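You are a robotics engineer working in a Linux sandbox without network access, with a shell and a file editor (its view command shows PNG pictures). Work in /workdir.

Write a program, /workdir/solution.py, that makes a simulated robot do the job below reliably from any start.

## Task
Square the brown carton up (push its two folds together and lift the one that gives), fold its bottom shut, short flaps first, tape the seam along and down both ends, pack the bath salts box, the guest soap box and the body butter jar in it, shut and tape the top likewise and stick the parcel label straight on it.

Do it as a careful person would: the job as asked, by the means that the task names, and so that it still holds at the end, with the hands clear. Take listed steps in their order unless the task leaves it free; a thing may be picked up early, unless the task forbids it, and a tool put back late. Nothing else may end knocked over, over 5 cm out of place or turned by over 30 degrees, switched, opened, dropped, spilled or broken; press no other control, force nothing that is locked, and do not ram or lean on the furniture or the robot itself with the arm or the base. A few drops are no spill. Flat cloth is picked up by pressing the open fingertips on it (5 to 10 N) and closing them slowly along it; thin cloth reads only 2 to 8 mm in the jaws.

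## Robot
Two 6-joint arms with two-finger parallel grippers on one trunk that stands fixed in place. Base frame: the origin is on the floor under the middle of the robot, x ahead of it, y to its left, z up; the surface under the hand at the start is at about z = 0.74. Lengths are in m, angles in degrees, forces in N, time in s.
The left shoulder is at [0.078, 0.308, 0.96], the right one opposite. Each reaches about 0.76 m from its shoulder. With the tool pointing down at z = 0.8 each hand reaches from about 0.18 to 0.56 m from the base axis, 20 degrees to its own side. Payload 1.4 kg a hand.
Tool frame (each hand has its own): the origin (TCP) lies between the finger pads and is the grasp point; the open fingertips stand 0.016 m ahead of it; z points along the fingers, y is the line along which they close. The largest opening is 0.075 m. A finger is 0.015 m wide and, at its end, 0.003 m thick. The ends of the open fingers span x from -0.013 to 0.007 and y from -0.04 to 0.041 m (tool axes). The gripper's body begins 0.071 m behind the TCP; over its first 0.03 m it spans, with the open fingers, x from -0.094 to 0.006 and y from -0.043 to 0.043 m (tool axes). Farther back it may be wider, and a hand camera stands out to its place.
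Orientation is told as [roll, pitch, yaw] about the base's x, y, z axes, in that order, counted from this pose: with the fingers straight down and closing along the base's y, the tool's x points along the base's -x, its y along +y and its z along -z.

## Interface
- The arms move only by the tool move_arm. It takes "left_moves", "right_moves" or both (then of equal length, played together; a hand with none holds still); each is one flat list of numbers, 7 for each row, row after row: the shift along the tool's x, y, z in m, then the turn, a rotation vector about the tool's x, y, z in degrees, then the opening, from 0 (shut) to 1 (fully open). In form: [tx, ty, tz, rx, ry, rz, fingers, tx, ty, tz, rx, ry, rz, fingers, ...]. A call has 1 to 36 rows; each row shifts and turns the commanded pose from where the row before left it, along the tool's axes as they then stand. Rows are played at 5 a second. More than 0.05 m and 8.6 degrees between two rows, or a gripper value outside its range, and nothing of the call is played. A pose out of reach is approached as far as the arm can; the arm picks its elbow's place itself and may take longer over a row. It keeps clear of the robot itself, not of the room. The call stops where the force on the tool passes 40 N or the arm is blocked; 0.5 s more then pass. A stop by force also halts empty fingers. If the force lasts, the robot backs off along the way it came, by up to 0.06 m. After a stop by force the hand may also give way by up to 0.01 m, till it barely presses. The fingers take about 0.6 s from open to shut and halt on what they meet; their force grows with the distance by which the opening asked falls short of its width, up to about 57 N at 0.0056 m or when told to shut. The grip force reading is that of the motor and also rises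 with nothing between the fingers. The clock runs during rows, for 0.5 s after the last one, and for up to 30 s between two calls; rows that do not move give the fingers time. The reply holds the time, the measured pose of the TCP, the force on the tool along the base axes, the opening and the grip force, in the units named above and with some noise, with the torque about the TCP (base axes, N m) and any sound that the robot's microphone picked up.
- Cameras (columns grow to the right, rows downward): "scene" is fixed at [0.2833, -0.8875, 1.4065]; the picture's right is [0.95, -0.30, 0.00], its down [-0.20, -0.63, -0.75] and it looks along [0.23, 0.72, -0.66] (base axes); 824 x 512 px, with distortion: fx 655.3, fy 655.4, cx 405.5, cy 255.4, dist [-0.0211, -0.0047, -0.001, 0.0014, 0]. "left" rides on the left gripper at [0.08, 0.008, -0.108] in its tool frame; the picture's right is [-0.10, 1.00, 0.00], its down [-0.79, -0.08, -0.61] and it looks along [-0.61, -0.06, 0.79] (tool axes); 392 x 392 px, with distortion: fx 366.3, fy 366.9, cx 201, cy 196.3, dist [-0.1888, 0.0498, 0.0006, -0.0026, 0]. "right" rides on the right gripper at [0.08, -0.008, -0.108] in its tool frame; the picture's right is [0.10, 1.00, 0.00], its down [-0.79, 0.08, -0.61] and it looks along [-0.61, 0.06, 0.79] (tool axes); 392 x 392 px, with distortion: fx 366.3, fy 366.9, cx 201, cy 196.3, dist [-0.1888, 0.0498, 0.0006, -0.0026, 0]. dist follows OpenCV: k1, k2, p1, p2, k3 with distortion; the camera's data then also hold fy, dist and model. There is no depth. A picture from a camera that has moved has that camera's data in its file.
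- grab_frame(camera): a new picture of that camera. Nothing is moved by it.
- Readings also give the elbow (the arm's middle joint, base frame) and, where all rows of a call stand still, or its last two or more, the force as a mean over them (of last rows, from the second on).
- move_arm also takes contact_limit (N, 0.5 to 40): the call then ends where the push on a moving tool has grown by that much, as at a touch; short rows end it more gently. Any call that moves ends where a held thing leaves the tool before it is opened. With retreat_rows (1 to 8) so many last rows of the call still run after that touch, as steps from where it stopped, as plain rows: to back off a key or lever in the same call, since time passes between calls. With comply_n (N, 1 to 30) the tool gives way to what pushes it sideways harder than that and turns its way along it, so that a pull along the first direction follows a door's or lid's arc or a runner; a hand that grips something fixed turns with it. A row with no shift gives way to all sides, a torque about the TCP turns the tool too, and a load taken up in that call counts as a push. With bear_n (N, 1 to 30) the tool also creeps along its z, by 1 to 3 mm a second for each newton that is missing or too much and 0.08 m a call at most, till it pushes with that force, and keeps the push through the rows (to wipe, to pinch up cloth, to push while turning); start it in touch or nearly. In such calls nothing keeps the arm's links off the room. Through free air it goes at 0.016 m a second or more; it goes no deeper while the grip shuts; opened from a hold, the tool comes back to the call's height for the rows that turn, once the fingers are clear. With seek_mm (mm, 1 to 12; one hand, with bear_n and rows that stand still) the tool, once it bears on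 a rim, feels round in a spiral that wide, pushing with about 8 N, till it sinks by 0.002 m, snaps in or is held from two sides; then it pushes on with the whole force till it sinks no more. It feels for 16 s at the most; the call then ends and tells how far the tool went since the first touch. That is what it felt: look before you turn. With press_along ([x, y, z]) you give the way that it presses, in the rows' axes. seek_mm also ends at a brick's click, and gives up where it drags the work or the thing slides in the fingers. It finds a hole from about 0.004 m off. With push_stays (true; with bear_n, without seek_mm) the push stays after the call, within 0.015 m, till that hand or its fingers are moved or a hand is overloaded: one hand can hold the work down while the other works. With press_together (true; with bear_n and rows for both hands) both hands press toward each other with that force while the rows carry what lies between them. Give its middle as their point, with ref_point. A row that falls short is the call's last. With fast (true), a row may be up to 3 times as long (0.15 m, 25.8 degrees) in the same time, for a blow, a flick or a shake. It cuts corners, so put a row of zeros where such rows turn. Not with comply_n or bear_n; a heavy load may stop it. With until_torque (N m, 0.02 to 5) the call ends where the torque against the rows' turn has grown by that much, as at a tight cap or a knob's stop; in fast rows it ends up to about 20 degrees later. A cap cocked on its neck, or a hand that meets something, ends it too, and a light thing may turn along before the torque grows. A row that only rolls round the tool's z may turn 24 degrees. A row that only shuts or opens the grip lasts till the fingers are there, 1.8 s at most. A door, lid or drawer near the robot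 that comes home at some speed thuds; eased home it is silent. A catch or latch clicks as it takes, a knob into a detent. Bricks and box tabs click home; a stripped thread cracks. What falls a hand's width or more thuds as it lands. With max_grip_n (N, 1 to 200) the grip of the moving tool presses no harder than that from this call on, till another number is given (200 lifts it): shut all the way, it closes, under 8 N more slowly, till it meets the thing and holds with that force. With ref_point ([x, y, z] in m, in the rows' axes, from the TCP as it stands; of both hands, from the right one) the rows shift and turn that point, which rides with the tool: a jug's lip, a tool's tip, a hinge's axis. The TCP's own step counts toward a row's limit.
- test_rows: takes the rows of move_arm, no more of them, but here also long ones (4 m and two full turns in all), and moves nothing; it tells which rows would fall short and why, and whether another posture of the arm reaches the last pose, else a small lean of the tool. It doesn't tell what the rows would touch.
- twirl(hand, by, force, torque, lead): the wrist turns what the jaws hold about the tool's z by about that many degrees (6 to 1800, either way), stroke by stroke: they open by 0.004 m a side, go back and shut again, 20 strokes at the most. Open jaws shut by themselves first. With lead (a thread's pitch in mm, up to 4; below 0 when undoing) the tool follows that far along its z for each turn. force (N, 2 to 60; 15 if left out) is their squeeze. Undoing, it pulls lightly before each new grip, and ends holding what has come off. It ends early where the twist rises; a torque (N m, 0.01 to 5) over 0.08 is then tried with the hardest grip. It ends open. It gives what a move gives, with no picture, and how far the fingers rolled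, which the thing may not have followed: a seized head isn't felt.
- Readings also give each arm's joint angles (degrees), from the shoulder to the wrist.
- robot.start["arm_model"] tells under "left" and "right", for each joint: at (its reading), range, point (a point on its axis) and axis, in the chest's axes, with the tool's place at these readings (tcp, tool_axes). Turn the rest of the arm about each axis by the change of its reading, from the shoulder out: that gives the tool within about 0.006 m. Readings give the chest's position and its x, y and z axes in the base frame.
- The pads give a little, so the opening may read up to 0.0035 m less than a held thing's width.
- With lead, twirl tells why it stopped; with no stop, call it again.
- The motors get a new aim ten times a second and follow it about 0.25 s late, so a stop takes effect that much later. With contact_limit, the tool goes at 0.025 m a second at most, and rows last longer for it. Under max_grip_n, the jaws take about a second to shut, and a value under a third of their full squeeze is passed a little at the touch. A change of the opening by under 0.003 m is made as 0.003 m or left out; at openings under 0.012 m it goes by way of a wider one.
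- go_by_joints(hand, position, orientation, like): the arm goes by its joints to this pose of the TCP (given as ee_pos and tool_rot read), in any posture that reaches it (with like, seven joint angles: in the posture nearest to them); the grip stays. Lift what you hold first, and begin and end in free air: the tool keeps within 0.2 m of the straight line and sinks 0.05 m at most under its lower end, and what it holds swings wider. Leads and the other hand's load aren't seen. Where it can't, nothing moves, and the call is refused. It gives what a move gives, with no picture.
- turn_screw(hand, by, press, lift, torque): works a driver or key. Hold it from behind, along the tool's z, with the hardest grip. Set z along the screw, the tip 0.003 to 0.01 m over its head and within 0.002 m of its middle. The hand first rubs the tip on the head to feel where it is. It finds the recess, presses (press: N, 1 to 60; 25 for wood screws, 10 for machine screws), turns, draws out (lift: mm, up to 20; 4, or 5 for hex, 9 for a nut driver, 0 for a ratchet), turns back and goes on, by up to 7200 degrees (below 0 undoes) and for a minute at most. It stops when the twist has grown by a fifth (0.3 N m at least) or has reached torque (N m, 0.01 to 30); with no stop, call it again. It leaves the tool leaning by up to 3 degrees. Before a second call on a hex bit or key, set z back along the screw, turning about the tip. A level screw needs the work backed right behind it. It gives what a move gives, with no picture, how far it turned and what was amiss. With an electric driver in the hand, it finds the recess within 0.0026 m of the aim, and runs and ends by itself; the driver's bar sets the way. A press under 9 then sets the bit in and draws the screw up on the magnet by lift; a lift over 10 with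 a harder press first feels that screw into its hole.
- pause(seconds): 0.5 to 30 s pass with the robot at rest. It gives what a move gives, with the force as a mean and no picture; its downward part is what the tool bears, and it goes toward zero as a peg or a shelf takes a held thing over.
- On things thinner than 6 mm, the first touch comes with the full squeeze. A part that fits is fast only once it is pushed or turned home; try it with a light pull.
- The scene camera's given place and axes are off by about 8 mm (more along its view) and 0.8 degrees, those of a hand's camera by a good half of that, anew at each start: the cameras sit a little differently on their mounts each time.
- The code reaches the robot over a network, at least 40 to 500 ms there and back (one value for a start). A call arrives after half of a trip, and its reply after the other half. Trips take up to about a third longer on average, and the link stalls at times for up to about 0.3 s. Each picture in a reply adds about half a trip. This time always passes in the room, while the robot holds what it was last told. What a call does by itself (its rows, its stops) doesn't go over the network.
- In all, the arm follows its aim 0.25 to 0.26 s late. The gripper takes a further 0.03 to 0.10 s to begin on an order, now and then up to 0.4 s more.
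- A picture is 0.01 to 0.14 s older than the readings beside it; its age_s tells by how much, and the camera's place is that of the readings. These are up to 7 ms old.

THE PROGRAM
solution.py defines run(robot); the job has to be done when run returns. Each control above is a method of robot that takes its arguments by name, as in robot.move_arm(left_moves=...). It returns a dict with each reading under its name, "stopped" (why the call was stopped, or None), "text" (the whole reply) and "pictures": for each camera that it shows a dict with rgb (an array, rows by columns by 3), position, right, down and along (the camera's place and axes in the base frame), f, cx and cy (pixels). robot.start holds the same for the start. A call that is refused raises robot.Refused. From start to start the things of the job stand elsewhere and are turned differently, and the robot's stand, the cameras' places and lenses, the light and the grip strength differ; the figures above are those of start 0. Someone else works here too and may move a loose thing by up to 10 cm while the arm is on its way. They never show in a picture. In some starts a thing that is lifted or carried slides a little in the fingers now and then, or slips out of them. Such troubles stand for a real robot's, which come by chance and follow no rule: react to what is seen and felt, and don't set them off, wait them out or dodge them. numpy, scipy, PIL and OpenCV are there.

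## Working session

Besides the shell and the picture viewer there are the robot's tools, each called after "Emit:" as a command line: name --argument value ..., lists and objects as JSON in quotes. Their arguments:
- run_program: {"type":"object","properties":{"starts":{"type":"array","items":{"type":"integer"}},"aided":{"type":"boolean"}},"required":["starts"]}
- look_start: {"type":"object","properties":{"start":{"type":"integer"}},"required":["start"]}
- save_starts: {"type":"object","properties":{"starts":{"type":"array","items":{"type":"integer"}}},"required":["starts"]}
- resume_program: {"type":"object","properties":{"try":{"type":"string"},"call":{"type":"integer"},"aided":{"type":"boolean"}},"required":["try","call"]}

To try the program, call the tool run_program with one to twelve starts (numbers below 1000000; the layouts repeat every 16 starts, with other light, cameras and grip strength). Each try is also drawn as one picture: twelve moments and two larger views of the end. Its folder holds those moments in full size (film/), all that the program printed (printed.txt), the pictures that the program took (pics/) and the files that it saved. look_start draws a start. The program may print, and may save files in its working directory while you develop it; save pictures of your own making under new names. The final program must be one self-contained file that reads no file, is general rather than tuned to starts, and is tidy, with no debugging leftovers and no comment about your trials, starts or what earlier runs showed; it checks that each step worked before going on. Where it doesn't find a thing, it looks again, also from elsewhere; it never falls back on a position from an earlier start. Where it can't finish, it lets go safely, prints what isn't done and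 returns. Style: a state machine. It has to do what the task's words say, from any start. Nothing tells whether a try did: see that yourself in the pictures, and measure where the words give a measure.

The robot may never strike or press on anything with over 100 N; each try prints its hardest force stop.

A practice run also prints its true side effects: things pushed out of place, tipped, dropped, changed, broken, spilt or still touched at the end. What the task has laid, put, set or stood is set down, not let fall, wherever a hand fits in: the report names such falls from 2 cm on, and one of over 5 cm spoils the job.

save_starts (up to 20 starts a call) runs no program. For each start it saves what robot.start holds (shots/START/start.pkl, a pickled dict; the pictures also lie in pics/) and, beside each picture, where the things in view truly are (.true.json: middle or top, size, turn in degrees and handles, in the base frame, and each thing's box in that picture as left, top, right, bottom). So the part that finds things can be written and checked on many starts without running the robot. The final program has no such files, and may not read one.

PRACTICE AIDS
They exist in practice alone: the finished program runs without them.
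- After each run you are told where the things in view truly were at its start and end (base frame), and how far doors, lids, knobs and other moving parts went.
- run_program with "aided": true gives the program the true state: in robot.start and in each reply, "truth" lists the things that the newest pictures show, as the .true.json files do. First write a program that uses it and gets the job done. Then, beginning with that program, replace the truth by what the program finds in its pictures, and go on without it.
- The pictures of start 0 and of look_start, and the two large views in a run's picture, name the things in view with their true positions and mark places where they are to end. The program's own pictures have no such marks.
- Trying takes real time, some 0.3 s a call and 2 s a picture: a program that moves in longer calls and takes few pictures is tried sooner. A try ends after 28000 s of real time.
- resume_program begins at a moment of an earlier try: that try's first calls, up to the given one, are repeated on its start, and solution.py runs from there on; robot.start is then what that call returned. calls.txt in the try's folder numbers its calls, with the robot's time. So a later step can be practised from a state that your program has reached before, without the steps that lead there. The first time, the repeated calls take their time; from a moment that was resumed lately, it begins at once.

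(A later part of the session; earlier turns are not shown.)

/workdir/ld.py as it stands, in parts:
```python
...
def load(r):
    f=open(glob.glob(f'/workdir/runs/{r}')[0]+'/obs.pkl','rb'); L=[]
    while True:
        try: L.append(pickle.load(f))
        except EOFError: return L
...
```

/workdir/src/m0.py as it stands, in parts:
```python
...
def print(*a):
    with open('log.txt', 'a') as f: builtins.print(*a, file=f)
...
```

Emit:
run_program --starts '[141,157,134,135,137,140,138,139,136,132]' --aided true

```text
start 141: the program ran to its end; ended at 2014 s after 1134 calls; force stops 0; side effects: none; picture: runs/134_start141/film.png
truly, at the start (base frame, m): brown carton middle [0.538, -0.282, 0.742], turned -82.0 degrees; bath salts box middle [0.559, -0.007, 0.763], turned -87.0 degrees; brown carton inside top [0.494, -0.288, 0.828], turned -82.0 degrees; guest soap box middle [0.462, 0.031, 0.759], turned -87.0 degrees; body butter jar middle [0.466, -0.066, 0.764], turned -87.0 degrees; parcel label middle [0.676, -0.039, 0.815], turned -87.0 degrees; brown carton left bottom flap middle [0.444, -0.259, 0.749], turned to 0.0 degrees (shut 90.0, open 0.0); brown carton front bottom flap middle [0.445, -0.295, 0.742], turned to 0.0 degrees (shut 90.0, open 0.0); brown carton left wall middle [0.533, -0.247, 0.749], turned to 2.0 degrees (shut 90.0, open 0.0); brown carton back bottom flap middle [0.469, -0.463, 0.752], turned to 0.0 degrees (shut 90.0, open 0.0); brown carton right bottom flap middle [0.477, -0.497, 0.745], turned to -0.0 degrees (shut 90.0, open 0.0); brown carton left top flap middle [0.622, -0.234, 0.749], turned to 0.0 degrees (shut 90.0, open 0.0); brown carton back wall middle [0.562, -0.45, 0.752], turned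 to 178.0 degrees (shut 90.0, open 0.0); brown carton front top flap middle [0.631, -0.269, 0.742], turned to 0.0 degrees (shut 90.0, open 0.0); brown carton right wall middle [0.567, -0.485, 0.745], turned to 2.0 degrees (shut 90.0, open 0.0); toiletries tray middle [0.509, -0.009, 0.745], turned -87.0 degrees
truly, at the end (base frame, m): brown carton middle [0.572, -0.297, 0.792], turned -89.0 degrees; parcel label middle [0.449, -0.298, 0.845], turned 180.0 degrees; brown carton back top flap middle [0.441, -0.298, 0.843], turned to 90.1 degrees (shut 90.0, open 0.0); brown carton right top flap middle [0.486, -0.377, 0.839], turned to 89.8 degrees (shut 90.0, open 0.0); brown carton back wall middle [0.398, -0.299, 0.792], turned to 90.1 degrees (shut 90.0, open 0.0); brown carton front top flap middle [0.529, -0.297, 0.843], turned to 90.0 degrees (shut 90.0, open 0.0); brown carton right wall middle [0.486, -0.42, 0.792], turned to 89.9 degrees (shut 90.0, open 0.0); brown carton left top flap middle [0.484, -0.219, 0.839], turned to 89.8 degrees (shut 90.0, open 0.0); brown carton left wall middle [0.483, -0.176, 0.792], turned to 89.9 degrees (shut 90.0, open 0.0); blue tape gun middle [0.533, -0.666, 0.769], turned -24.0 degrees
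truly, parts that move: brown carton left bottom flap turns from 90 (shut) to 0 (open) degrees: 0 at the start, 0 to 104.3 on the way, 89.7 at the end; brown carton front bottom flap turns from 90 (shut) to 0 (open) degrees: 0 at the start, -2.3 to 90.3 on the way, 90 at the end; brown carton left wall turns from 90 (shut) to 0 (open) degrees: 2 at the start, 2 to 135 on the way, 89.9 at the end; brown carton back bottom flap turns from 90 (shut) to 0 (open) degrees: 0 at the start, -6.5 to 90.3 on the way, 90 at the end; brown carton right bottom flap turns from 90 (shut) to 0 (open) degrees: -0 at the start, -2.5 to 109.5 on the way, 89.7 at the end; brown carton left top flap turns from 90 (shut) to 0 (open) degrees: 0 at the start, 0 to 111 on the way, 89.8 at the end; brown carton back wall turns from 90 (shut) to 0 (open) degrees: 178 at the start, 45 to 178 on the way, 90.1 at the end; brown carton front top flap turns from 90 (shut) to 0 (open) degrees: 0 at the start, -1.5 to 90.3 on the way, 90 at the end

start 157: the program ran to its end; ended at 1974 s after 1050 calls; force stops 0; side effects: none; picture: runs/134_start157/film.png
truly, at the start (base frame, m): brown carton middle [0.538, -0.282, 0.742], turned -82.0 degrees; bath salts box middle [0.559, -0.007, 0.763], turned -87.0 degrees; brown carton inside top [0.494, -0.288, 0.828], turned -82.0 degrees; guest soap box middle [0.462, 0.031, 0.759], turned -87.0 degrees; body butter jar middle [0.466, -0.066, 0.764], turned -87.0 degrees; parcel label middle [0.676, -0.039, 0.815], turned -87.0 degrees; brown carton left bottom flap middle [0.444, -0.259, 0.749], turned to 0.0 degrees (shut 90.0, open 0.0); brown carton front bottom flap middle [0.445, -0.295, 0.742], turned to 0.0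 degrees (shut 90.0, open 0.0); brown carton left wall middle [0.533, -0.247, 0.749], turned to 2.0 degrees (shut 90.0, open 0.0); brown carton back bottom flap middle [0.469, -0.463, 0.752], turned to 0.0 degrees (shut 90.0, open 0.0); brown carton right bottom flap middle [0.477, -0.497, 0.745], turned to -0.0 degrees (shut 90.0, open 0.0); brown carton back wall middle [0.562, -0.45, 0.752], turned to 178.0 degrees (shut 90.0, open 0.0); brown carton left top flap middle [0.622, -0.234, 0.749], turned to 0.0 degrees (shut 90.0, open 0.0); toiletries tray middle [0.509, -0.009, 0.745], turned -87.0 degrees; brown carton front top flap middle [0.631, -0.269, 0.742], turned to 0.0 degrees (shut 90.0, open 0.0)
truly, at the end (base frame, m): brown carton middle [0.56, -0.294, 0.792], turned -90.0 degrees; parcel label middle [0.434, -0.297, 0.845], turned 178.0 degrees; brown carton back top flap middle [0.429, -0.294, 0.843], turned to 90.2 degrees (shut 90.0, open 0.0); brown carton right top flap middle [0.473, -0.372, 0.839], turned to 90.0 degrees (shut 90.0, open 0.0); brown carton back wall middle [0.386, -0.294, 0.792], turned to 90.0 degrees (shut 90.0, open 0.0); brown carton right wall middle [0.473, -0.416, 0.792], turned to 90.0 degrees (shut 90.0, open 0.0); brown carton front top flap middle [0.517, -0.294, 0.843], turned to 90.0 degrees (shut 90.0, open 0.0); brown carton left top flap middle [0.473, -0.215, 0.839], turned to 90.0 degrees (shut 90.0, open 0.0); brown carton left wall middle [0.472, -0.172, 0.792], turned to 90.0 degrees (shut 90.0, open 0.0); blue tape gun middle [0.535, -0.662, 0.769], turned -25.0 degrees
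truly, parts that move: brown carton left bottom flap turns from 90 (shut) to 0 (open) degrees: 0 at the start, 0 to 111.2 on the way, 89.7 at the end; brown carton front bottom flap turns from 90 (shut) to 0 (open) degrees: 0 at the start, -2.3 to 90.3 on the way, 90 at the end; brown carton left wall turns from 90 (shut) to 0 (open) degrees: 2 at the start, 2 to 135 on the way, 90 at the end; brown carton back bottom flap turns from 90 (shut) to 0 (open) degrees: 0 at the start, -6.3 to 90.3 on the way, 90 at the end; brown carton right bottom flap turns from 90 (shut) to 0 (open) degrees: -0 at the start, -0 to 111 on the way, 89.7 at the end; brown carton back wall turns from 90 (shut) to 0 (open) degrees: 178 at the start, 45 to 178 on the way, 90 at the end; brown carton left top flap turns from 90 (shut) to 0 (open) degrees: 0 at the start, 0 to 111.6 on the way, 90 at the end; brown carton front top flap turns from 90 (shut) to 0 (open) degrees: 0 at the start, -1.4 to 90.3 on the way, 90 at the end

start 134: the program ran to its end; ended at 2142 s after 1190 calls; force stops 0; side effects: none; picture: runs/134_start134/film.png
truly, at the start (base frame, m): brown carton middle [0.374, -0.185, 0.742], turned -92.0 degrees; bath salts box middle [0.44, 0.097, 0.763], turned -87.0 degrees; brown carton inside top [0.33, -0.183, 0.828], turned -92.0 degrees; guest soap box middle [0.343, 0.133, 0.759], turned -87.0 degrees; body butter jar middle [0.349, 0.036, 0.764], turned -87.0 degrees; parcel label middle [0.562, 0.106, 0.815], turned -91.0 degrees; brown carton back wall middle [0.369, -0.355, 0.752], turned to 178.0 degrees (shut 90.0, open 0.0); brown carton back bottom flap middle [0.276, -0.352, 0.752], turned to 0.0 degrees (shut 90.0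, open 0.0); brown carton left wall middle [0.375, -0.15, 0.749], turned to 2.0 degrees (shut 90.0, open 0.0); brown carton front bottom flap middle [0.28, -0.182, 0.742], turned to 0.0 degrees (shut 90.0, open 0.0); brown carton back top flap middle [0.463, -0.357, 0.752], turned to 0.0 degrees (shut 90.0, open 0.0); brown carton left bottom flap middle [0.285, -0.147, 0.749], turned to 0.0 degrees (shut 90.0, open 0.0); brown carton front top flap middle [0.468, -0.187, 0.742], turned to 0.0 degrees (shut 90.0, open 0.0); brown carton left top flap middle [0.465, -0.152, 0.749], turned to 0.0 degrees (shut 90.0, open 0.0); blue tape gun middle [0.448, -0.587, 0.769], turned -7.0 degrees; toiletries tray middle [0.39, 0.094, 0.745], turned -87.0 degrees
truly, at the end (base frame, m): brown carton middle [0.532, -0.195, 0.792], turned -89.0 degrees; parcel label middle [0.406, -0.199, 0.845], turned -180.0 degrees; brown carton right top flap middle [0.446, -0.275, 0.839], turned to 89.8 degrees (shut 90.0, open 0.0); brown carton right wall middle [0.447, -0.318, 0.792], turned to 89.6 degrees (shut 90.0, open 0.0); brown carton back top flap middle [0.402, -0.198, 0.843], turned to 90.0 degrees (shut 90.0, open 0.0); brown carton front top flap middle [0.489, -0.195, 0.843], turned to 90.1 degrees (shut 90.0, open 0.0); brown carton back wall middle [0.358, -0.199, 0.792], turned to 90.4 degrees (shut 90.0, open 0.0); brown carton left top flap middle [0.444, -0.118, 0.839], turned to 89.8 degrees (shut 90.0, open 0.0); blue tape gun middle [0.45, -0.586, 0.769], turned -7.0 degrees; brown carton left wall middle [0.443, -0.075, 0.792], turned to 89.6 degrees (shut 90.0, open 0.0); toiletries tray middle [0.39, 0.094, 0.745], turned -87.0 degrees; label feeder middle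 [0.588, 0.105, 0.777], turned -91.0 degrees
truly, parts that move: brown carton back wall turns from 90 (shut) to 0 (open) degrees: 178 at the start, 45 to 178 on the way, 90.4 at the end; brown carton back bottom flap turns from 90 (shut) to 0 (open) degrees: 0 at the start, -4 to 90.3 on the way, 90 at the end; brown carton left wall turns from 90 (shut) to 0 (open) degrees: 2 at the start, 2 to 135 on the way, 89.6 at the end; brown carton front bottom flap turns from 90 (shut) to 0 (open) degrees: 0 at the start, -3 to 90.3 on the way, 90 at the end; brown carton back top flap turns from 90 (shut) to 0 (open) degrees: 0 at the start, -2.4 to 90 on the way, 90 at the end; brown carton left bottom flap turns from 90 (shut) to 0 (open) degrees: 0 at the start, -2.2 to 96.4 on the way, 89.7 at the end; brown carton front top flap turns from 90 (shut) to 0 (open) degrees: 0 at the start, -1.4 to 90.3 on the way, 90.1 at the end; brown carton left top flap turns from 90 (shut) to 0 (open) degrees: 0 at the start, 0 to 109.2 on the way, 89.8 at the end
tape: the gun has slid in the fingers
tape: stopped in row 4 (right hand): the held thing left the tool; the commanded pose is now the

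start 135: the program ran to its end; ended at 1901 s after 1033 calls; force stops 0; side effects: none; picture: runs/134_start135/film.png
truly, at the start (base frame, m): brown carton middle [0.41, -0.155, 0.742], turned -90.0 degrees; bath salts box middle [0.416, 0.141, 0.763], turned -5.0 degrees; brown carton inside top [0.365, -0.155, 0.828], turned -90.0 degrees; guest soap box middle [0.366, 0.05, 0.759], turned -5.0 degrees; body butter jar middle [0.463, 0.042, 0.764], turned -5.0 degrees; parcel label middle [0.584, 0.07, 0.815], turned -90.0 degrees; brown carton front bottom flap middle [0.316, -0.155, 0.742], turned to 0.0 degrees (shut 90.0, open 0.0); brown carton left bottom flap middle [0.32, -0.12, 0.749], turned to 0.0 degrees (shut 90.0, open 0.0); brown carton back bottom flap middle [0.316, -0.325, 0.752], turned to 0.0 degrees (shut 90.0, open 0.0); brown carton left wall middle [0.41, -0.12, 0.749], turned to 2.0 degrees (shut 90.0, open 0.0); brown carton back wall middle [0.41, -0.325, 0.752], turned to 178.0 degrees (shut 90.0, open 0.0); brown carton front top flap middle [0.504, -0.155, 0.742], turned to 0.0 degrees (shut 90.0, open 0.0); brown carton left top flap middle [0.5, -0.12, 0.749], turned to 0.0 degrees (shut 90.0, open 0.0); brown carton back top flap middle [0.504, -0.325, 0.752], turned to 0.0 degrees (shut 90.0, open 0.0); toiletries tray middle [0.412, 0.091, 0.745], turned -5.0 degrees; carton leaflet middle [0.72, -0.24, 0.873], turned -90.0 degrees
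truly, at the end (base frame, m): brown carton middle [0.538, -0.204, 0.792], turned -90.0 degrees; parcel label middle [0.41, -0.209, 0.845], turned 179.0 degrees; brown carton right top flap middle [0.452, -0.284, 0.839], turned to 89.8 degrees (shut 90.0, open 0.0); brown carton back top flap middle [0.408, -0.206, 0.843], turned to 90.1 degrees (shut 90.0, open 0.0); brown carton right wall middle [0.452, -0.327, 0.792], turned to 89.9 degrees (shut 90.0, open 0.0); brown carton front top flap middle [0.495, -0.205, 0.843], turned to 90.1 degrees (shut 90.0, open 0.0); brown carton back wall middle [0.364, -0.206, 0.792], turned to 90.1 degrees (shut 90.0, open 0.0); brown carton left top flap middle [0.451, -0.126, 0.839], turned to 89.8 degrees (shut 90.0, open 0.0); blue tape gun middle [0.441, -0.567, 0.769], turned 0.0 degrees; brown carton left wall middle [0.45, -0.083, 0.792], turned to 89.9 degrees (shut 90.0, open 0.0); toiletries tray middle [0.411, 0.093, 0.745], turned -5.0 degrees; carton leaflet middle [0.72, -0.24, 0.873], turned -90.0 degrees
truly, parts that move: brown carton front bottom flap turns from 90 (shut) to 0 (open) degrees: 0 at the start, -3.6 to 90.3 on the way, 90 at the end; brown carton left bottom flap turns from 90 (shut) to 0 (open) degrees: 0 at the start, -0.5 to 101.8 on the way, 89.7 at the end; brown carton back bottom flap turns from 90 (shut) to 0 (open) degrees: 0 at the start, -8 to 90.3 on the way, 90 at the end; brown carton left wall turns from 90 (shut) to 0 (open) degrees: 2 at the start, 2 to 135 on the way, 89.9 at the end; brown carton back wall turns from 90 (shut) to 0 (open) degrees: 178 at the start, 45 to 178 on the way, 90.1 at the end; brown carton front top flap turns from 90 (shut) to 0 (open) degrees: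 0 at the start, -1.4 to 90.3 on the way, 90.1 at the end; brown carton left top flap turns from 90 (shut) to 0 (open) degrees: 0 at the start, 0 to 107.7 on the way, 89.8 at the end; brown carton back top flap turns from 90 (shut) to 0 (open) degrees: 0 at the start, -2.8 to 90.3 on the way, 90.1 at the end

start 137: the program ran to its end; ended at 2299 s after 1147 calls; force stops 0; side effects: none; picture: runs/134_start137/film.png
truly, at the start (base frame, m): brown carton middle [0.407, -0.266, 0.742], turned -83.0 degrees; bath salts box middle [0.49, 0.0, 0.763], turned -90.0 degrees; brown carton inside top [0.363, -0.272, 0.828], turned -83.0 degrees; guest soap box middle [0.395, 0.042, 0.759], turned -90.0 degrees; body butter jar middle [0.395, -0.055, 0.764], turned -90.0 degrees; parcel label middle [0.618, 0.006, 0.815], turned -109.0 degrees; brown carton left bottom flap middle [0.314, -0.243, 0.749], turned to 0.0 degrees (shut 90.0, open 0.0); brown carton front bottom flap middle [0.314, -0.278, 0.742], turned to 0.0 degrees (shut 90.0, open 0.0); brown carton left wall middle [0.403, -0.232, 0.749], turned to 2.0 degrees (shut 90.0, open 0.0); brown carton back bottom flap middle [0.335, -0.447, 0.752], turned to 0.0 degrees (shut 90.0, open 0.0); brown carton back wall middle [0.428, -0.435, 0.752], turned to 178.0 degrees (shut 90.0, open 0.0); brown carton left top flap middle [0.492, -0.221, 0.749], turned to 0.0 degrees (shut 90.0, open 0.0); brown carton front top flap middle [0.5, -0.255, 0.742], turned to 0.0 degrees (shut 90.0, open 0.0); brown carton back top flap middle [0.521, -0.423, 0.752], turned to 0.0 degrees (shut 90.0, open 0.0); toiletries tray middle [0.44, 0.0, 0.745], turned -90.0 degrees
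truly, at the end (base frame, m): brown carton middle [0.55, -0.283, 0.792], turned -88.0 degrees; parcel label middle [0.425, -0.289, 0.845], turned -177.0 degrees; brown carton back top flap middle [0.42, -0.288, 0.843], turned to 90.1 degrees (shut 90.0, open 0.0); brown carton right top flap middle [0.467, -0.365, 0.839], turned to 89.8 degrees (shut 90.0, open 0.0); brown carton front top flap middle [0.507, -0.285, 0.843], turned to 90.1 degrees (shut 90.0, open 0.0); brown carton back wall middle [0.377, -0.289, 0.792], turned to 89.6 degrees (shut 90.0, open 0.0); brown carton right wall middle [0.468, -0.408, 0.792], turned to 90.4 degrees (shut 90.0, open 0.0); brown carton left top flap middle [0.46, -0.208, 0.839], turned to 89.8 degrees (shut 90.0, open 0.0); brown carton left wall middle [0.458, -0.165, 0.792], turned to 90.4 degrees (shut 90.0, open 0.0); blue tape gun middle [0.465, -0.635, 0.769], turned 17.0 degrees
truly, parts that move: brown carton left bottom flap turns from 90 (shut) to 0 (open) degrees: 0 at the start, 0 to 101.1 on the way, 89.7 at the end; brown carton front bottom flap turns from 90 (shut) to 0 (open) degrees: 0 at the start, -2.9 to 90.3 on the way, 90 at the end; brown carton left wall turns from 90 (shut) to 0 (open) degrees: 2 at the start, 2 to 135 on the way, 90.4 at the end; brown carton back bottom flap turns from 90 (shut) to 0 (open) degrees: 0 at the start, -5 to 90.3 on the way, 90 at the end; brown carton back wall turns from 90 (shut) to 0 (open) degrees: 178 at the start, 45 to 178 on the way, 89.6 at the end; brown carton left top flap turns from 90 (shut) to 0 (open) degrees: 0 at the start, 0 to 108.3 on the way, 89.8 at the end; brown carton front top flap turns from 90 (shut) to 0 (open) degrees: 0 at the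 start, -1.1 to 90.3 on the way, 90.1 at the end; brown carton back top flap turns from 90 (shut) to 0 (open) degrees: 0 at the start, -2.3 to 90.3 on the way, 90.1 at the end
far_flap: the carton has been moved
pack: stopped in row 5 (right hand): the held thing left the tool; the commanded pose is now the
short_flaps: the short flaps jam

start 140: the program ran to its end; ended at 2184 s after 1108 calls; force stops 0; side effects: none; picture: runs/134_start140/film.png
truly, at the start (base frame, m): brown carton middle [0.433, -0.267, 0.742], turned -82.0 degrees; bath salts box middle [0.49, 0.0, 0.763], turned -90.0 degrees; brown carton inside top [0.389, -0.274, 0.828], turned -82.0 degrees; guest soap box middle [0.395, 0.042, 0.759], turned -90.0 degrees; body butter jar middle [0.395, -0.055, 0.764], turned -90.0 degrees; parcel label middle [0.601, -0.024, 0.815], turned -92.0 degrees; brown carton left bottom flap middle [0.339, -0.246, 0.749], turned to 0.0 degrees (shut 90.0, open 0.0); brown carton front bottom flap middle [0.34, -0.281, 0.742], turned to 0.0 degrees (shut 90.0, open 0.0); brown carton left wall middle [0.428, -0.233, 0.749], turned to 2.0 degrees (shut 90.0, open 0.0); brown carton back bottom flap middle [0.365, -0.449, 0.752], turned to 0.0 degrees (shut 90.0, open 0.0); brown carton left top flap middle [0.517, -0.22, 0.749], turned to 0.0 degrees (shut 90.0, open 0.0); brown carton back wall middle [0.458, -0.436, 0.752], turned to 178.0 degrees (shut 90.0, open 0.0); brown carton right bottom flap middle [0.374, -0.483, 0.745], turned to -0.0 degrees (shut 90.0, open 0.0); brown carton front top flap middle [0.526, -0.254, 0.742], turned to 0.0 degrees (shut 90.0, open 0.0); brown carton right wall middle [0.463, -0.471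, 0.745], turned to 2.0 degrees (shut 90.0, open 0.0); brown carton back top flap middle [0.55, -0.422, 0.752], turned to 0.0 degrees (shut 90.0, open 0.0)
truly, at the end (base frame, m): brown carton middle [0.552, -0.284, 0.792], turned -87.0 degrees; parcel label middle [0.425, -0.29, 0.845], turned -177.0 degrees; brown carton back top flap middle [0.421, -0.289, 0.843], turned to 90.2 degrees (shut 90.0, open 0.0); brown carton right top flap middle [0.469, -0.366, 0.839], turned to 89.9 degrees (shut 90.0, open 0.0); brown carton front top flap middle [0.509, -0.286, 0.843], turned to 90.1 degrees (shut 90.0, open 0.0); brown carton back wall middle [0.378, -0.291, 0.792], turned to 89.6 degrees (shut 90.0, open 0.0); brown carton right wall middle [0.471, -0.409, 0.792], turned to 90.4 degrees (shut 90.0, open 0.0); brown carton left top flap middle [0.46, -0.209, 0.839], turned to 89.9 degrees (shut 90.0, open 0.0); brown carton left wall middle [0.459, -0.166, 0.792], turned to 90.4 degrees (shut 90.0, open 0.0); blue tape gun middle [0.477, -0.705, 0.769], turned 25.0 degrees; carton leaflet middle [0.775, -0.345, 0.873], turned -88.0 degrees
truly, parts that move: brown carton left bottom flap turns from 90 (shut) to 0 (open) degrees: 0 at the start, 0 to 100.7 on the way, 89.7 at the end; brown carton front bottom flap turns from 90 (shut) to 0 (open) degrees: 0 at the start, -3.8 to 90.3 on the way, 90 at the end; brown carton left wall turns from 90 (shut) to 0 (open) degrees: 2 at the start, 2 to 135 on the way, 90.4 at the end; brown carton back bottom flap turns from 90 (shut) to 0 (open) degrees: 0 at the start, -4.4 to 90.3 on the way, 90 at the end; brown carton left top flap turns from 90 (shut) to 0 (open) degrees: 0 at the start, 0 to 110.2 on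 the way, 89.9 at the end; brown carton back wall turns from 90 (shut) to 0 (open) degrees: 178 at the start, 45 to 178 on the way, 89.6 at the end; brown carton right bottom flap turns from 90 (shut) to 0 (open) degrees: -0 at the start, -1.7 to 108.1 on the way, 89.7 at the end; brown carton front top flap turns from 90 (shut) to 0 (open) degrees: 0 at the start, -2.5 to 90.3 on the way, 90.1 at the end
short_flaps: the short flaps jam

start 138: the program ran to its end; ended at 1667 s after 1010 calls; force stops 0; side effects: none; picture: runs/134_start138/film.png
truly, at the start (base frame, m): brown carton middle [0.408, -0.124, 0.742], turned -81.0 degrees; bath salts box middle [0.49, 0.15, 0.763], turned -90.0 degrees; brown carton inside top [0.364, -0.131, 0.829], turned -81.0 degrees; guest soap box middle [0.395, 0.192, 0.759], turned -90.0 degrees; body butter jar middle [0.395, 0.095, 0.764], turned -90.0 degrees; parcel label middle [0.63, 0.138, 0.815], turned -90.0 degrees; brown carton left bottom flap middle [0.314, -0.104, 0.749], turned to 0.1 degrees (shut 90.0, open 0.0); brown carton front bottom flap middle [0.316, -0.139, 0.742], turned to -0.0 degrees (shut 90.0, open 0.0); brown carton left wall middle [0.403, -0.089, 0.749], turned to 2.0 degrees (shut 90.0, open 0.0); toiletries tray middle [0.44, 0.15, 0.745], turned -90.0 degrees; brown carton back bottom flap middle [0.344, -0.307, 0.752], turned to 0.1 degrees (shut 90.0, open 0.0); brown carton left top flap middle [0.491, -0.075, 0.749], turned to 0.1 degrees (shut 90.0, open 0.0); brown carton front top flap middle [0.501, -0.109, 0.742], turned to -0.0 degrees (shut 90.0, open 0.0); brown carton back wall middle [0.436, -0.292, 0.752], turned to 178.0 degrees (shut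 90.0, open 0.0); brown carton right bottom flap middle [0.353, -0.341, 0.745], turned to -0.1 degrees (shut 90.0, open 0.0); brown carton right wall middle [0.442, -0.326, 0.745], turned to 2.0 degrees (shut 90.0, open 0.0)
truly, at the end (base frame, m): brown carton middle [0.527, -0.131, 0.792], turned -89.0 degrees; parcel label middle [0.404, -0.132, 0.845], turned -180.0 degrees; brown carton right top flap middle [0.442, -0.212, 0.839], turned to 89.8 degrees (shut 90.0, open 0.0); brown carton right wall middle [0.443, -0.255, 0.792], turned to 89.9 degrees (shut 90.0, open 0.0); brown carton back top flap middle [0.396, -0.134, 0.843], turned to 90.1 degrees (shut 90.0, open 0.0); brown carton front top flap middle [0.483, -0.132, 0.843], turned to 90.1 degrees (shut 90.0, open 0.0); brown carton back wall middle [0.353, -0.135, 0.792], turned to 90.1 degrees (shut 90.0, open 0.0); blue tape gun middle [0.494, -0.563, 0.769], turned 28.0 degrees; toiletries tray middle [0.441, 0.15, 0.745], turned -90.0 degrees; brown carton left top flap middle [0.438, -0.054, 0.839], turned to 89.8 degrees (shut 90.0, open 0.0); brown carton left wall middle [0.437, -0.011, 0.792], turned to 89.9 degrees (shut 90.0, open 0.0)
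truly, parts that move: brown carton left bottom flap turns from 90 (shut) to 0 (open) degrees: 0.1 at the start, 0.1 to 101.1 on the way, 89.7 at the end; brown carton front bottom flap turns from 90 (shut) to 0 (open) degrees: -0 at the start, -4.6 to 90.3 on the way, 90 at the end; brown carton left wall turns from 90 (shut) to 0 (open) degrees: 2 at the start, 2 to 135 on the way, 89.9 at the end; brown carton back bottom flap turns from 90 (shut) to 0 (open) degrees: 0.1 at the start, -5.5 to 90.3 on the way, 90 at the end; brown carton left top flap turns from 90 (shut) to 0 (open) degrees: 0.1 at the start, 0.1 to 109.6 on the way, 89.8 at the end; brown carton front top flap turns from 90 (shut) to 0 (open) degrees: -0 at the start, -2 to 90.3 on the way, 90.1 at the end; brown carton back wall turns from 90 (shut) to 0 (open) degrees: 178 at the start, 45 to 178 on the way, 90.1 at the end; brown carton right bottom flap turns from 90 (shut) to 0 (open) degrees: -0.1 at the start, -0.1 to 108.3 on the way, 89.7 at the end

start 139: the program ran to its end; ended at 1296 s after 645 calls; force stops 1, the hardest at 48 N; side effects: pc salts is still touched; picture: runs/134_start139/film.png
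truly, at the start (base frame, m): brown carton middle [0.496, -0.181, 0.742], turned -87.0 degrees; bath salts box middle [0.504, 0.071, 0.763], turned -165.0 degrees; brown carton inside top [0.451, -0.183, 0.828], turned -87.0 degrees; guest soap box middle [0.52, 0.173, 0.759], turned -165.0 degrees; body butter jar middle [0.426, 0.149, 0.764], turned -165.0 degrees; parcel label middle [0.678, 0.088, 0.815], turned -78.0 degrees; brown carton left bottom flap middle [0.404, -0.15, 0.749], turned to 0.0 degrees (shut 90.0, open 0.0); brown carton front bottom flap middle [0.402, -0.186, 0.742], turned to 0.0 degrees (shut 90.0, open 0.0); brown carton left wall middle [0.494, -0.146, 0.749], turned to 2.0 degrees (shut 90.0, open 0.0); brown carton back bottom flap middle [0.411, -0.355, 0.752], turned to 0.0 degrees (shut 90.0, open 0.0); brown carton right bottom flap middle [0.417, -0.39, 0.745], turned to -0.0 degrees (shut 90.0, open 0.0); brown carton back wall middle [0.505, -0.35, 0.752], turned to 178.0 degrees (shut 90.0, open 0.0); brown carton left top flap middle [0.583, -0.141, 0.749], turned to 0.0 degrees (shut 90.0, open 0.0); brown carton front top flap middle [0.589, -0.175, 0.742], turned to 0.0 degrees (shut 90.0, open 0.0); brown carton right wall middle [0.507, -0.385, 0.745], turned to 2.0 degrees (shut 90.0, open 0.0); brown carton back top flap middle [0.599, -0.345, 0.752], turned to 0.0 degrees (shut 90.0, open 0.0)
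truly, at the end (base frame, m): brown carton middle [0.4, -0.232, 0.792], turned 91.0 degrees; bath salts box middle [0.528, 0.03, 0.763], turned -164.0 degrees; guest soap box middle [0.53, 0.158, 0.759], turned -165.0 degrees; body butter jar middle [0.436, 0.136, 0.764], turned -165.0 degrees; parcel label middle [0.678, 0.088, 0.815], turned -78.0 degrees; toiletries tray middle [0.503, 0.1, 0.745], turned -165.0 degrees; brown carton right wall middle [0.485, -0.109, 0.793], turned to 89.9 degrees (shut 90.0, open 0.0); brown carton right top flap middle [0.485, -0.109, 0.883], turned to -0.1 degrees (shut 90.0, open 0.0); brown carton right bottom flap middle [0.486, -0.152, 0.746], turned to 89.9 degrees (shut 90.0, open 0.0); label feeder middle [0.703, 0.094, 0.777], turned -78.0 degrees; brown carton back wall middle [0.574, -0.229, 0.793], turned to 90.1 degrees (shut 90.0, open 0.0); brown carton back bottom flap middle [0.531, -0.23, 0.742], turned to 89.9 degrees (shut 90.0, open 0.0); brown carton back top flap middle [0.573, -0.229, 0.887], turned to 0.6 degrees (shut 90.0, open 0.0); brown carton front top flap middle [0.4, -0.232, 0.886], turned to 0.7 degrees (shut 90.0, open 0.0); mixer body middle [0.501, 0.01, 0.487], turned -90.0 degrees; brown carton left bottom flap middle [0.488, -0.309, 0.746], turned to 89.9 degrees (shut 90.0, open 0.0)
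truly, parts that move: brown carton left bottom flap turns from 90 (shut) to 0 (open) degrees: 0 at the start, 0 to 106.5 on the way, 89.9 at the end; brown carton front bottom flap turns from 90 (shut) to 0 (open) degrees: 0 at the start, -1.9 to 90.3 on the way, 90.2 at the end; brown carton left wall turns from 90 (shut) to 0 (open) degrees: 2 at the start, 2 to 135 on the way, 89.9 at the end; brown carton back bottom flap turns from 90 (shut) to 0 (open) degrees: 0 at the start, -9.8 to 90 on the way, 89.9 at the end; brown carton right bottom flap turns from 90 (shut) to 0 (open) degrees: -0 at the start, -0 to 114.5 on the way, 89.9 at the end; brown carton back wall turns from 90 (shut) to 0 (open) degrees: 178 at the start, 45 to 178 on the way, 90.1 at the end; brown carton left top flap turns from 90 (shut) to 0 (open) degrees: 0 at the start, 0 to 0 on the way, -0 at the end; brown carton front top flap turns from 90 (shut) to 0 (open) degrees: 0 at the start, -2.9 to 6.9 on the way, 0.7 at the end
tape: stopped in row 4 (right hand): the force on the tool passed its limit at 48 N (the reading
tape: the gun has been moved
pack: the salts has been moved
pack: the salts is not between the fingers
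pack: the salts is not between the fingers
pack: the salts is not between the fingers
pack: the salts is not between the fingers
pack: the salts is not between the fingers

start 136: the program ran to its end; ended at 1960 s after 1128 calls; force stops 0; side effects: none; picture: runs/134_start136/film.png
truly, at the start (base frame, m): brown carton middle [0.489, -0.187, 0.742], turned -89.0 degrees; bath salts box middle [0.554, 0.103, 0.763], turned -86.0 degrees; brown carton inside top [0.445, -0.187, 0.828], turned -89.0 degrees; guest soap box middle [0.457, 0.139, 0.759], turned -86.0 degrees; body butter jar middle [0.463, 0.042, 0.764], turned -86.0 degrees; parcel label middle [0.664, 0.054, 0.815], turned -90.0 degrees; brown carton left bottom flap middle [0.399, -0.153, 0.749], turned to 0.0 degrees (shut 90.0, open 0.0); brown carton front bottom flap middle [0.395, -0.188, 0.742], turned to 0.0 degrees (shut 90.0, open 0.0); brown carton left wall middle [0.488, -0.151, 0.749], turned to 2.0 degrees (shut 90.0, open 0.0); brown carton back bottom flap middle [0.398, -0.358, 0.752], turned to 0.0 degrees (shut 90.0, open 0.0); brown carton left top flap middle [0.578, -0.15, 0.749], turned to 0.0 degrees (shut 90.0, open 0.0); brown carton right bottom flap middle [0.403, -0.393, 0.745], turned to -0.0 degrees (shut 90.0, open 0.0); brown carton back wall middle [0.492, -0.356, 0.752], turned to 178.0 degrees (shut 90.0, open 0.0); brown carton front top flap middle [0.583, -0.185, 0.742], turned to 0.0 degrees (shut 90.0, open 0.0); toiletries tray middle [0.504, 0.1, 0.745], turned -86.0 degrees; brown carton right wall middle [0.493, -0.392, 0.745], turned to 2.0 degrees (shut 90.0, open 0.0)
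truly, at the end (base frame, m): brown carton middle [0.562, -0.187, 0.792], turned -87.0 degrees; parcel label middle [0.44, -0.197, 0.845], turned -178.0 degrees; brown carton right top flap middle [0.479, -0.27, 0.839], turned to 89.8 degrees (shut 90.0, open 0.0); brown carton back top flap middle [0.432, -0.193, 0.843], turned to 90.0 degrees (shut 90.0, open 0.0); brown carton right wall middle [0.481, -0.313, 0.792], turned to 89.9 degrees (shut 90.0, open 0.0); brown carton back wall middle [0.389, -0.196, 0.792], turned to 90.1 degrees (shut 90.0, open 0.0); brown carton front top flap middle [0.519, -0.189, 0.843], turned to 90.1 degrees (shut 90.0, open 0.0); brown carton left top flap middle [0.471, -0.113, 0.839], turned to 89.8 degrees (shut 90.0, open 0.0); blue tape gun middle [0.533, -0.55, 0.769], turned 12.0 degrees; brown carton left wall middle [0.469, -0.069, 0.792], turned to 89.9 degrees (shut 90.0, open 0.0); toiletries tray middle [0.505, 0.1, 0.745], turned -86.0 degrees
truly, parts that move: brown carton left bottom flap turns from 90 (shut) to 0 (open) degrees: 0 at the start, 0 to 101.5 on the way, 89.7 at the end; brown carton front bottom flap turns from 90 (shut) to 0 (open) degrees: 0 at the start, -3.4 to 90.3 on the way, 90 at the end; brown carton left wall turns from 90 (shut) to 0 (open) degrees: 2 at the start, 2 to 135 on the way, 89.9 at the end; brown carton back bottom flap turns from 90 (shut) to 0 (open) degrees: 0 at the start, -10.3 to 90.3 on the way, 90 at the end; brown carton left top flap turns from 90 (shut) to 0 (open) degrees: 0 at the start, 0 to 109.7 on the way, 89.8 at the end; brown carton right bottom flap turns from 90 (shut) to 0 (open) degrees: -0 at the start, -0 to 107.6 on the way, 89.7 at the end; brown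 carton back wall turns from 90 (shut) to 0 (open) degrees: 178 at the start, 45 to 178 on the way, 90.1 at the end; brown carton front top flap turns from 90 (shut) to 0 (open) degrees: 0 at the start, -2.4 to 90.3 on the way, 90.1 at the end
pack: the soap has been moved

start 132: the program ran to its end; ended at 1921 s after 1044 calls; force stops 0; side effects: none; picture: runs/134_start132/film.png
truly, at the start (base frame, m): brown carton middle [0.441, -0.113, 0.742], turned -81.0 degrees; bath salts box middle [0.49, 0.15, 0.763], turned -90.0 degrees; brown carton inside top [0.397, -0.121, 0.828], turned -81.0 degrees; guest soap box middle [0.395, 0.192, 0.759], turned -90.0 degrees; body butter jar middle [0.395, 0.095, 0.764], turned -90.0 degrees; parcel label middle [0.612, 0.141, 0.815], turned -99.0 degrees; brown carton left bottom flap middle [0.346, -0.094, 0.749], turned to 0.0 degrees (shut 90.0, open 0.0); brown carton front bottom flap middle [0.348, -0.129, 0.742], turned to 0.0 degrees (shut 90.0, open 0.0); brown carton left wall middle [0.435, -0.079, 0.749], turned to 2.0 degrees (shut 90.0, open 0.0); brown carton back bottom flap middle [0.376, -0.296, 0.752], turned to 0.0 degrees (shut 90.0, open 0.0); brown carton right bottom flap middle [0.385, -0.33, 0.745], turned to -0.0 degrees (shut 90.0, open 0.0); brown carton back wall middle [0.468, -0.281, 0.752], turned to 178.0 degrees (shut 90.0, open 0.0); brown carton left top flap middle [0.524, -0.064, 0.749], turned to 0.0 degrees (shut 90.0, open 0.0); brown carton front top flap middle [0.533, -0.098, 0.742], turned to 0.0 degrees (shut 90.0, open 0.0); brown carton right wall middle [0.474, -0.316, 0.745], turned to 2.0 degrees (shut 90.0, open 0.0); brown carton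 back top flap middle [0.561, -0.266, 0.752], turned to 0.0 degrees (shut 90.0, open 0.0)
truly, at the end (base frame, m): brown carton middle [0.561, -0.132, 0.792], turned -88.0 degrees; parcel label middle [0.434, -0.137, 0.845], turned -178.0 degrees; brown carton right top flap middle [0.478, -0.214, 0.839], turned to 89.8 degrees (shut 90.0, open 0.0); brown carton right wall middle [0.479, -0.257, 0.792], turned to 89.9 degrees (shut 90.0, open 0.0); blue tape gun middle [0.459, -0.489, 0.769], turned -1.0 degrees; brown carton back top flap middle [0.431, -0.137, 0.843], turned to 90.1 degrees (shut 90.0, open 0.0); brown carton back wall middle [0.387, -0.139, 0.792], turned to 90.1 degrees (shut 90.0, open 0.0); brown carton front top flap middle [0.518, -0.133, 0.843], turned to 90.1 degrees (shut 90.0, open 0.0); toiletries tray middle [0.44, 0.15, 0.745], turned -90.0 degrees; brown carton left top flap middle [0.471, -0.057, 0.839], turned to 89.8 degrees (shut 90.0, open 0.0); label feeder middle [0.637, 0.137, 0.777], turned -99.0 degrees; brown carton left wall middle [0.469, -0.014, 0.792], turned to 89.9 degrees (shut 90.0, open 0.0)
truly, parts that move: brown carton left bottom flap turns from 90 (shut) to 0 (open) degrees: 0 at the start, 0 to 102.9 on the way, 89.7 at the end; brown carton front bottom flap turns from 90 (shut) to 0 (open) degrees: 0 at the start, -5.6 to 90.3 on the way, 90 at the end; brown carton left wall turns from 90 (shut) to 0 (open) degrees: 2 at the start, 2 to 135 on the way, 89.9 at the end; brown carton back bottom flap turns from 90 (shut) to 0 (open) degrees: 0 at the start, -5.8 to 90.3 on the way, 90 at the end; brown carton right bottom flap turns from 90 (shut) to 0 (open) degrees: -0 at the start, -0 to 108.1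 on the way, 89.7 at the end; brown carton back wall turns from 90 (shut) to 0 (open) degrees: 178 at the start, 45 to 178 on the way, 90.1 at the end; brown carton left top flap turns from 90 (shut) to 0 (open) degrees: 0 at the start, 0 to 108 on the way, 89.8 at the end; brown carton front top flap turns from 90 (shut) to 0 (open) degrees: 0 at the start, -1.3 to 90.3 on the way, 90.1 at the end
pack: stopped in row 4 (right hand): the held thing left the tool; the commanded pose is now the
```

```bash
cd /workdir && cp final_v2.py solution.py; python3 -W ignore near.py "134*" | cut -c1-600; echo; n=$(grep -n "^== pack" runs/134_start139/log.txt | head -1 | cut -d: -f1); sed -n "$n,\$p" runs/134_start139/log.txt | sed -E 's/ up\([^)]*\)\([^)]*\) t-?[0-9]+ z[0-9]+//' | cut -c1-150 | head -75
```

```text
134_start132 {} {'tape': (28, 'l', 911)} ['pack: stopped in row 4 (right hand): the held thing left the too'] ['pinch 0 0.0', 'END label(0,-40,2) yaw0.0 tilt0(2,2)'] ['IN salts(-7,41,26)t0 soap(-64,-37,22)t0 jar(65,-37,27)t0']
134_start134 {} {} ['tape: the gun has slid in the fingers', 'tape: stopped in row 4 (right hand): the held thing left the too'] ['pinch 0 0.0002', 'END label(1,-39,2) yaw-1.0 tilt0(2,2)'] ['IN salts(-13,42,26)t0 soap(-65,-36,22)t0 jar(69,-37,27)t0']
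134_start135 {} {'tape': (28, 'l', 870)} [] ['pinch 0 0.0002', 'END label(4,-41,2) yaw-1.0 tilt0(2,2)'] ['IN salts(-40,38,26)t0 soap(-60,-36,22)t0 jar(66,-35,27)t0']
134_start136 {} {'tape': (27, 'l', 978)} ['pack: the soap has been moved'] ['pinch 0 0.0003', 'END label(4,-36,2) yaw-1.0 tilt0(2,2)'] ['IN salts(-43,37,26)t0 soap(-57,-36,22)t0 jar(67,-36,27)t0']
134_start137 {} {} ['far_flap: the carton has been moved', 'pack: stopped in row 5 (right hand): the held thing left the too', 'short_flaps: the short flaps jam'] ['pinch 0 0.0001', 'END label(2,-39,2) yaw1.0 tilt0(2,2)'] ['IN salts(-13,38,26)t0 soap(-67,-37,22)t0 jar(70,-35,27)t0']
134_start138 {} {'tape': (27, 'l', 874)} [] ['pinch 0 0.0002', 'END label(-2,-36,2) yaw-1.0 tilt0(2,2)'] ['IN salts(-12,40,26)t0 soap(-62,-36,22)t0 jar(61,-36,27)t0']
134_start139 {'toiletries tray': (np.float64(0.023), 619, 'pack')} {'pack': (30, 'r', 642)} ['tape: stopped in row 4 (right hand): the force on the tool passe', 'tape: the gun has been moved', 'pack: the salts has been moved', 'pack: the salts is not between the fingers', 'pack: the salts is not between the fingers', 'pack: the salts is not between the fingers', 'pack: the salts is not between the fingers', 'pack: the salts is not between the fingers'] [] []
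134_start140 {} {'tape': (27, 'l', 953)} ['short_flaps: the short flaps jam'] ['pinch 0 0.0002', 'END label(0,-40,2) yaw0.0 tilt0(1,2)'] ['IN salts(26,42,25)t3 soap(-63,-37,22)t0 jar(64,-35,27)t0']
134_start141 {'toiletries tray': (np.float64(0.041), 788, 'tape')} {} [] ['pinch 0 0.0002', 'END label(-1,-36,2) yaw-1.0 tilt0(2,2)'] ['IN salts(-14,39,26)t0 soap(-60,-37,22)t0 jar(68,-36,27)t0']
134_start157 {} {} [] ['pinch 0 0.0', 'END label(3,-39,2) yaw-2.0 tilt0(1,2)'] ['IN salts(-16,40,26)t0 soap(-63,-36,22)t0 jar(65,-33,27)t0']

== pack 519 t=1032
#520 L(487,78,984)e(-1,-2,0)f(9,1,2)w75 
#521 R(384,-48,1082)e(0,-2,-6)f(-6,0,-4)w75 
SEE salts 0 (-2,-1,0) [0.92 0.94] miss(-1,-1,0) tilt0
rooms salts (-9,-4,1,7,5,4,7,9,9,8,4,0,-4,-7,-16) (9,-9,-89) direct -124
relay right salts (473,44,195) -25 13 13 [ True]
at_rim salts False
#526 L(364,378,1008)e(0,-4,-1)f(6,0,3)w75 
#527 R(497,63,797)e(-3,-2,0)f(0,0,3)w75 
#529 R(500,65,796)e(0,0,-1)f(-10,-9,0)w75 
CONFIRM salts (12,21,0) [0.82 0.76] miss(11,19,-1) tilt0
PRINT pack: the salts has been moved
== recover 533 t=1054
#534 R(498,63,793)e(-1,-2,-3)f(5,5,0)w75 
#535 R(486,58,989)e(4,0,-5)f(1,0,-2)w75 
== judge 535 t=1060
#536 R(453,-219,1078)e(2,2,-4)f(4,4,2)w75 
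#537 L(417,33,1103)e(1,0,-3)f(0,1,3)w75 
CARTON up(475,-238,-90,90)(2,1,1,-4) 471 0.7 miss(2,-3,0,0)(1,1,0,-4)
== pack 541 t=1071
#542 L(469,111,964)e(2,-3,3)f(0,-1,2)w75 
#543 R(496,-86,1066)e(4,-4,2)f(-5,-4,-5)w75 
SEE salts 0 (-11,-19,1) [0.9  0.87] miss(-1,0,0) tilt0
rooms salts (-9,-4,1,7,5,4,7,9,9,8,4,0,-4,-7,-16) (9,-9,-89) direct -133
relay right salts (473,44,195) -25 13 13 [ True]
at_rim salts False
#548 L(367,379,1007)e(3,-3,-1)f(0,1,-4)w75 
#549 R(498,65,796)e(-2,-2,0)f(1,0,2)w75 
#551 R(498,65,792)e(-2,-3,-5)f(10,9,0)w75 
CONFIRM salts (5,23,0) [0.73 0.77] miss(4,23,0) tilt0
#555 R(498,74,757)e(-2,6,0)f(0,0,0)w75 
#556 R(503,70,756)e(2,2,0)f(-2,-2,3)w39 
width 0.0386
PRINT pack: the salts is not between the fingers
== recover 557 t=1100
#558 R(505,70,757)e(2,0,1)f(0,0,2)w54 
#559 R(492,66,982)e(4,0,-1)f(-3,-2,-2)w54 
== judge 559 t=1105
#560 R(353,-167,1046)e(4,-1,-2)f(5,1,4)w75 
#561 L(452,18,1083)e(1,-1,-4)f(1,1,2)w75 
CARTON up(475,-237,-90,91)(2,0,0,0) 445 0.69 miss(1,-1,0,1)(1,0,0,0)
== pack 565 t=1113
#566 L(479,100,983)e(2,-2,0)f(8,0,0)w75 
#567 R(358,-35,1047)e(0,-5,-5)f(-4,-2,-2)w75 
SEE salts 2 (8,-11,-181) [0.93 0.88] miss(2,2,0) tilt90
rooms salts (-8,-3,1,8,6,6,8,10,9,9,6,1,-4,-7,-16) (7,-7,-89) direct -134
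relay right salts (503,-31,195) -25 16 16 [False]
at_rim salts True
#572 L(368,379,1008)e(4,-2,0)f(5,1,3)w75 
#573 R(505,53,807)e(-2,-3,-1)f(-1,0,2)w63 
#575 R(506,55,805)e(-2,-1,-3)f(8,7,4)w62 
#576 R(506,59,770)e(-2,3,1)f(-1,1,4)w63 
#577 R(508,59,769)e(-1,3,0)f(-4,-2,3)w52 
width 0.0525
PRINT pack: the salts is not between the fingers
== recover 578 t=1139
#579 R(509,59,768)e(1,0,0)f(-9,-8,0)w68 
#580 R(495,57,990)e(3,1,-4)f(0,-1,-3)w68 
== judge 580 t=1144
#581 R(452,-250,1103)e(3,2,-4)f(5,4,3)w75 
#582 L(375,10,1118)e(-2,0,-5)f(0,0,2)w75 
CARTON up(475,-239,-90,90)(1,1,0,-3) 414 0.68 miss(2,-3,0,0)(1,1,-1,-3)
== pack 586 t=1154
#587 L(428,82,1061)e(2,-3,2)f(-5,0,-3)w75 
#588 R(489,-90,1093)e(2,-2,0)f(-7,-5,-6)w75 
SEE salts 1 (6,-10,180) [0.95 0.87] miss(2,3,0) tilt180
rooms salts (-9,-4,1,7,5,4,7,9,9,8,4,0,-4,-7,-16) (9,-9,-89) direct -113
relay right salts (473,44,195) -25 13 13 [ True]
at_rim salts True
#593 L(365,379,1007)e(1,-2,-2)f(3,1,2)w75 
#594 R(511,39,801)e(-2,-6,0)f(0,0,2)w75 
#596 R(516,47,801)e(2,1,-1)f(-10,-8,0)w75 
#597 R(511,53,762)e(-3,7,0)f(-1,0,3)w75 
#598 R(513,47,758)e(-1,2,-3)f(-9,-7,-2)w41 
width 0.0407
```

```bash
cd /workdir && cat pc.py | head -30; python3 -W ignore - <<'E'
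import pickle,numpy as np
np.set_printoptions(precision=3,suppress=True)
with open('runs/134_start139/obs.pkl','rb') as f:
    while 1:
        try:o=pickle.load(f)
        except EOFError:break
        if o['n'] in (529,551,555,556,577,597): print(o['n'],o['right_ee_pos'],o['right_tool_rot'],o['right_joint angles'],o['right_wrist_force'],o['right_torque'])
        if 519<o['n']<560 and o['pictures']: print('   pic',o['n'],list(o['pictures']),[(t['centre'],t['yaw'],t['tilt']) for t in o.get('truth') or [] if 'salts' in t['name']])
E
grep -E "^RES|^CAL|^TRAY|^MOUNT" runs/134_start139/log.txt | cut -c1-300
```

```text
#!/usr/bin/env python3
"""pc.py cols size RUN n[:cam][@x,y,z,half] ... : pictures at or before the calls n (Spy numbers)"""
import sys; sys.path.insert(0,'/workdir/exp')
from data import *
from PIL import ImageDraw
cols,S=int(sys.argv[1]),int(sys.argv[2]); ims=[]; at=None
for a in sys.argv[3:]:
    if 'start' in a: R=Replay(glob.glob('/workdir/runs/'+a)[0]); continue
    if a[0]=='@': at=eval(a[1:]) if a[1:] else None; continue
    n,_,cam=a.partition(':'); cam={'':'scene','l':'left','r':'right'}[cam]
    k=max(k for k,(f,o) in R.file.items() if k<=int(n) and cam in o['pictures']); f,o=R.file[k]; im=Image.open(f).convert('RGB')
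    if at and cam=='scene':
        p=o['pictures'][cam]; v=View(dict(p,rgb=np.array(im)),*picture_pose(p)); c=v.project(np.array(at[:3])); r=at[3]*p['f']/norm(np.array(at[:3])-v.eye)
        im=im.crop((int(c[0]-r),int(c[1]-.8*r),int(c[0]+r),int(c[1]+.8*r)))
    im=im.resize((S,int(.8*S)),Image.BICUBIC); D=ImageDraw.Draw(im); D.rectangle((0,0,30,11),fill='black'); D.text((2,0),str(k),fill='yellow'); ims.append(np.array(im))
sheet(ims,cols)
   pic 523 ['scene'] [([0.504, 0.071, 0.763], -165.0, 0)]
   pic 524 ['left'] [([0.504, 0.071, 0.763], -165.0, 0)]
   pic 525 ['right'] [([0.504, 0.071, 0.763], -165.0, 0)]
529 [0.5059, 0.0552, 0.8058] [0.3, -24.8, 14.1] [39.8, 66.8, 0.0, 41.6, 48.9, 100.1, 23.5] [-9.6, -9.2, 0.2] [0.04, 0.09, 0.01]
   pic 531 ['scene'] [([0.504, 0.071, 0.763], -165.0, 0)]
   pic 532 ['right'] [([0.504, 0.071, 0.763], -165.0, 0)]
   pic 533 ['scene'] [([0.504, 0.071, 0.763], -165.0, 0)]
   pic 539 ['scene'] [([0.504, 0.071, 0.763], -165.0, 0)]
   pic 540 ['right'] [([0.504, 0.071, 0.763], -165.0, 0)]
   pic 541 ['left'] [([0.504, 0.071, 0.763], -165.0, 0)]
   pic 545 ['scene'] [([0.504, 0.071, 0.763], -165.0, 0)]
   pic 546 ['left'] [([0.504, 0.071, 0.763], -165.0, 0)]
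   pic 547 ['right'] [([0.504, 0.071, 0.763], -165.0, 0)]
551 [0.5044, 0.0546, 0.8016] [0.0, -24.2, 15.0] [39.8, 67.4, 0.0, 41.2, 49.2, 99.9, 22.8] [9.6, 9.1, -0.4] [-0.02, 0.1, 0.09]
   pic 553 ['scene'] [([0.504, 0.071, 0.763], -165.0, 0)]
   pic 554 ['right'] [([0.504, 0.071, 0.763], -165.0, 0)]
555 [0.5055, 0.0637, 0.7666] [2.4, -24.7, 13.9] [39.9, 70.1, 0.0, 44.2, 42.3, 98.4, 23.7] [-0.5, 0.1, -0.2] [0.12, -0.01, 0.0]
556 [0.5096, 0.0602, 0.7659] [1.0, -25.8, 13.9] [39.9, 69.7, 0.0, 45.4, 41.0, 100.0, 23.6] [-2.3, -2.1, 2.7] [0.0, 0.1, 0.0]
   pic 557 ['scene'] [([0.509, 0.058, 0.77], -166.0, 90)]
577 [0.5142, 0.0488, 0.7783] [0.6, -25.4, 13.5] [38.7, 68.2, 0.0, 45.4, 43.0, 99.9, 23.0] [-4.5, -2.4, 2.6] [-0.01, -0.05, -0.04]
597 [0.5175, 0.0431, 0.7712] [2.6, -24.3, 12.4] [37.4, 68.8, 0.0, 45.6, 42.3, 97.6, 22.8] [-0.6, 0.0, 3.1] [0.03, 0.05, 0.02]
TRAY [0.93 0.55]
RES gun(-16,-3,-1) salts(-9,-6,-2) soap(-8,-7,-1) jar(-8,-5,0) label(-10,-8,-1) tray(-8,-5,-1) leaflet@(685,-232,-12) [-0.0103  0.0008 -0.7257]
```

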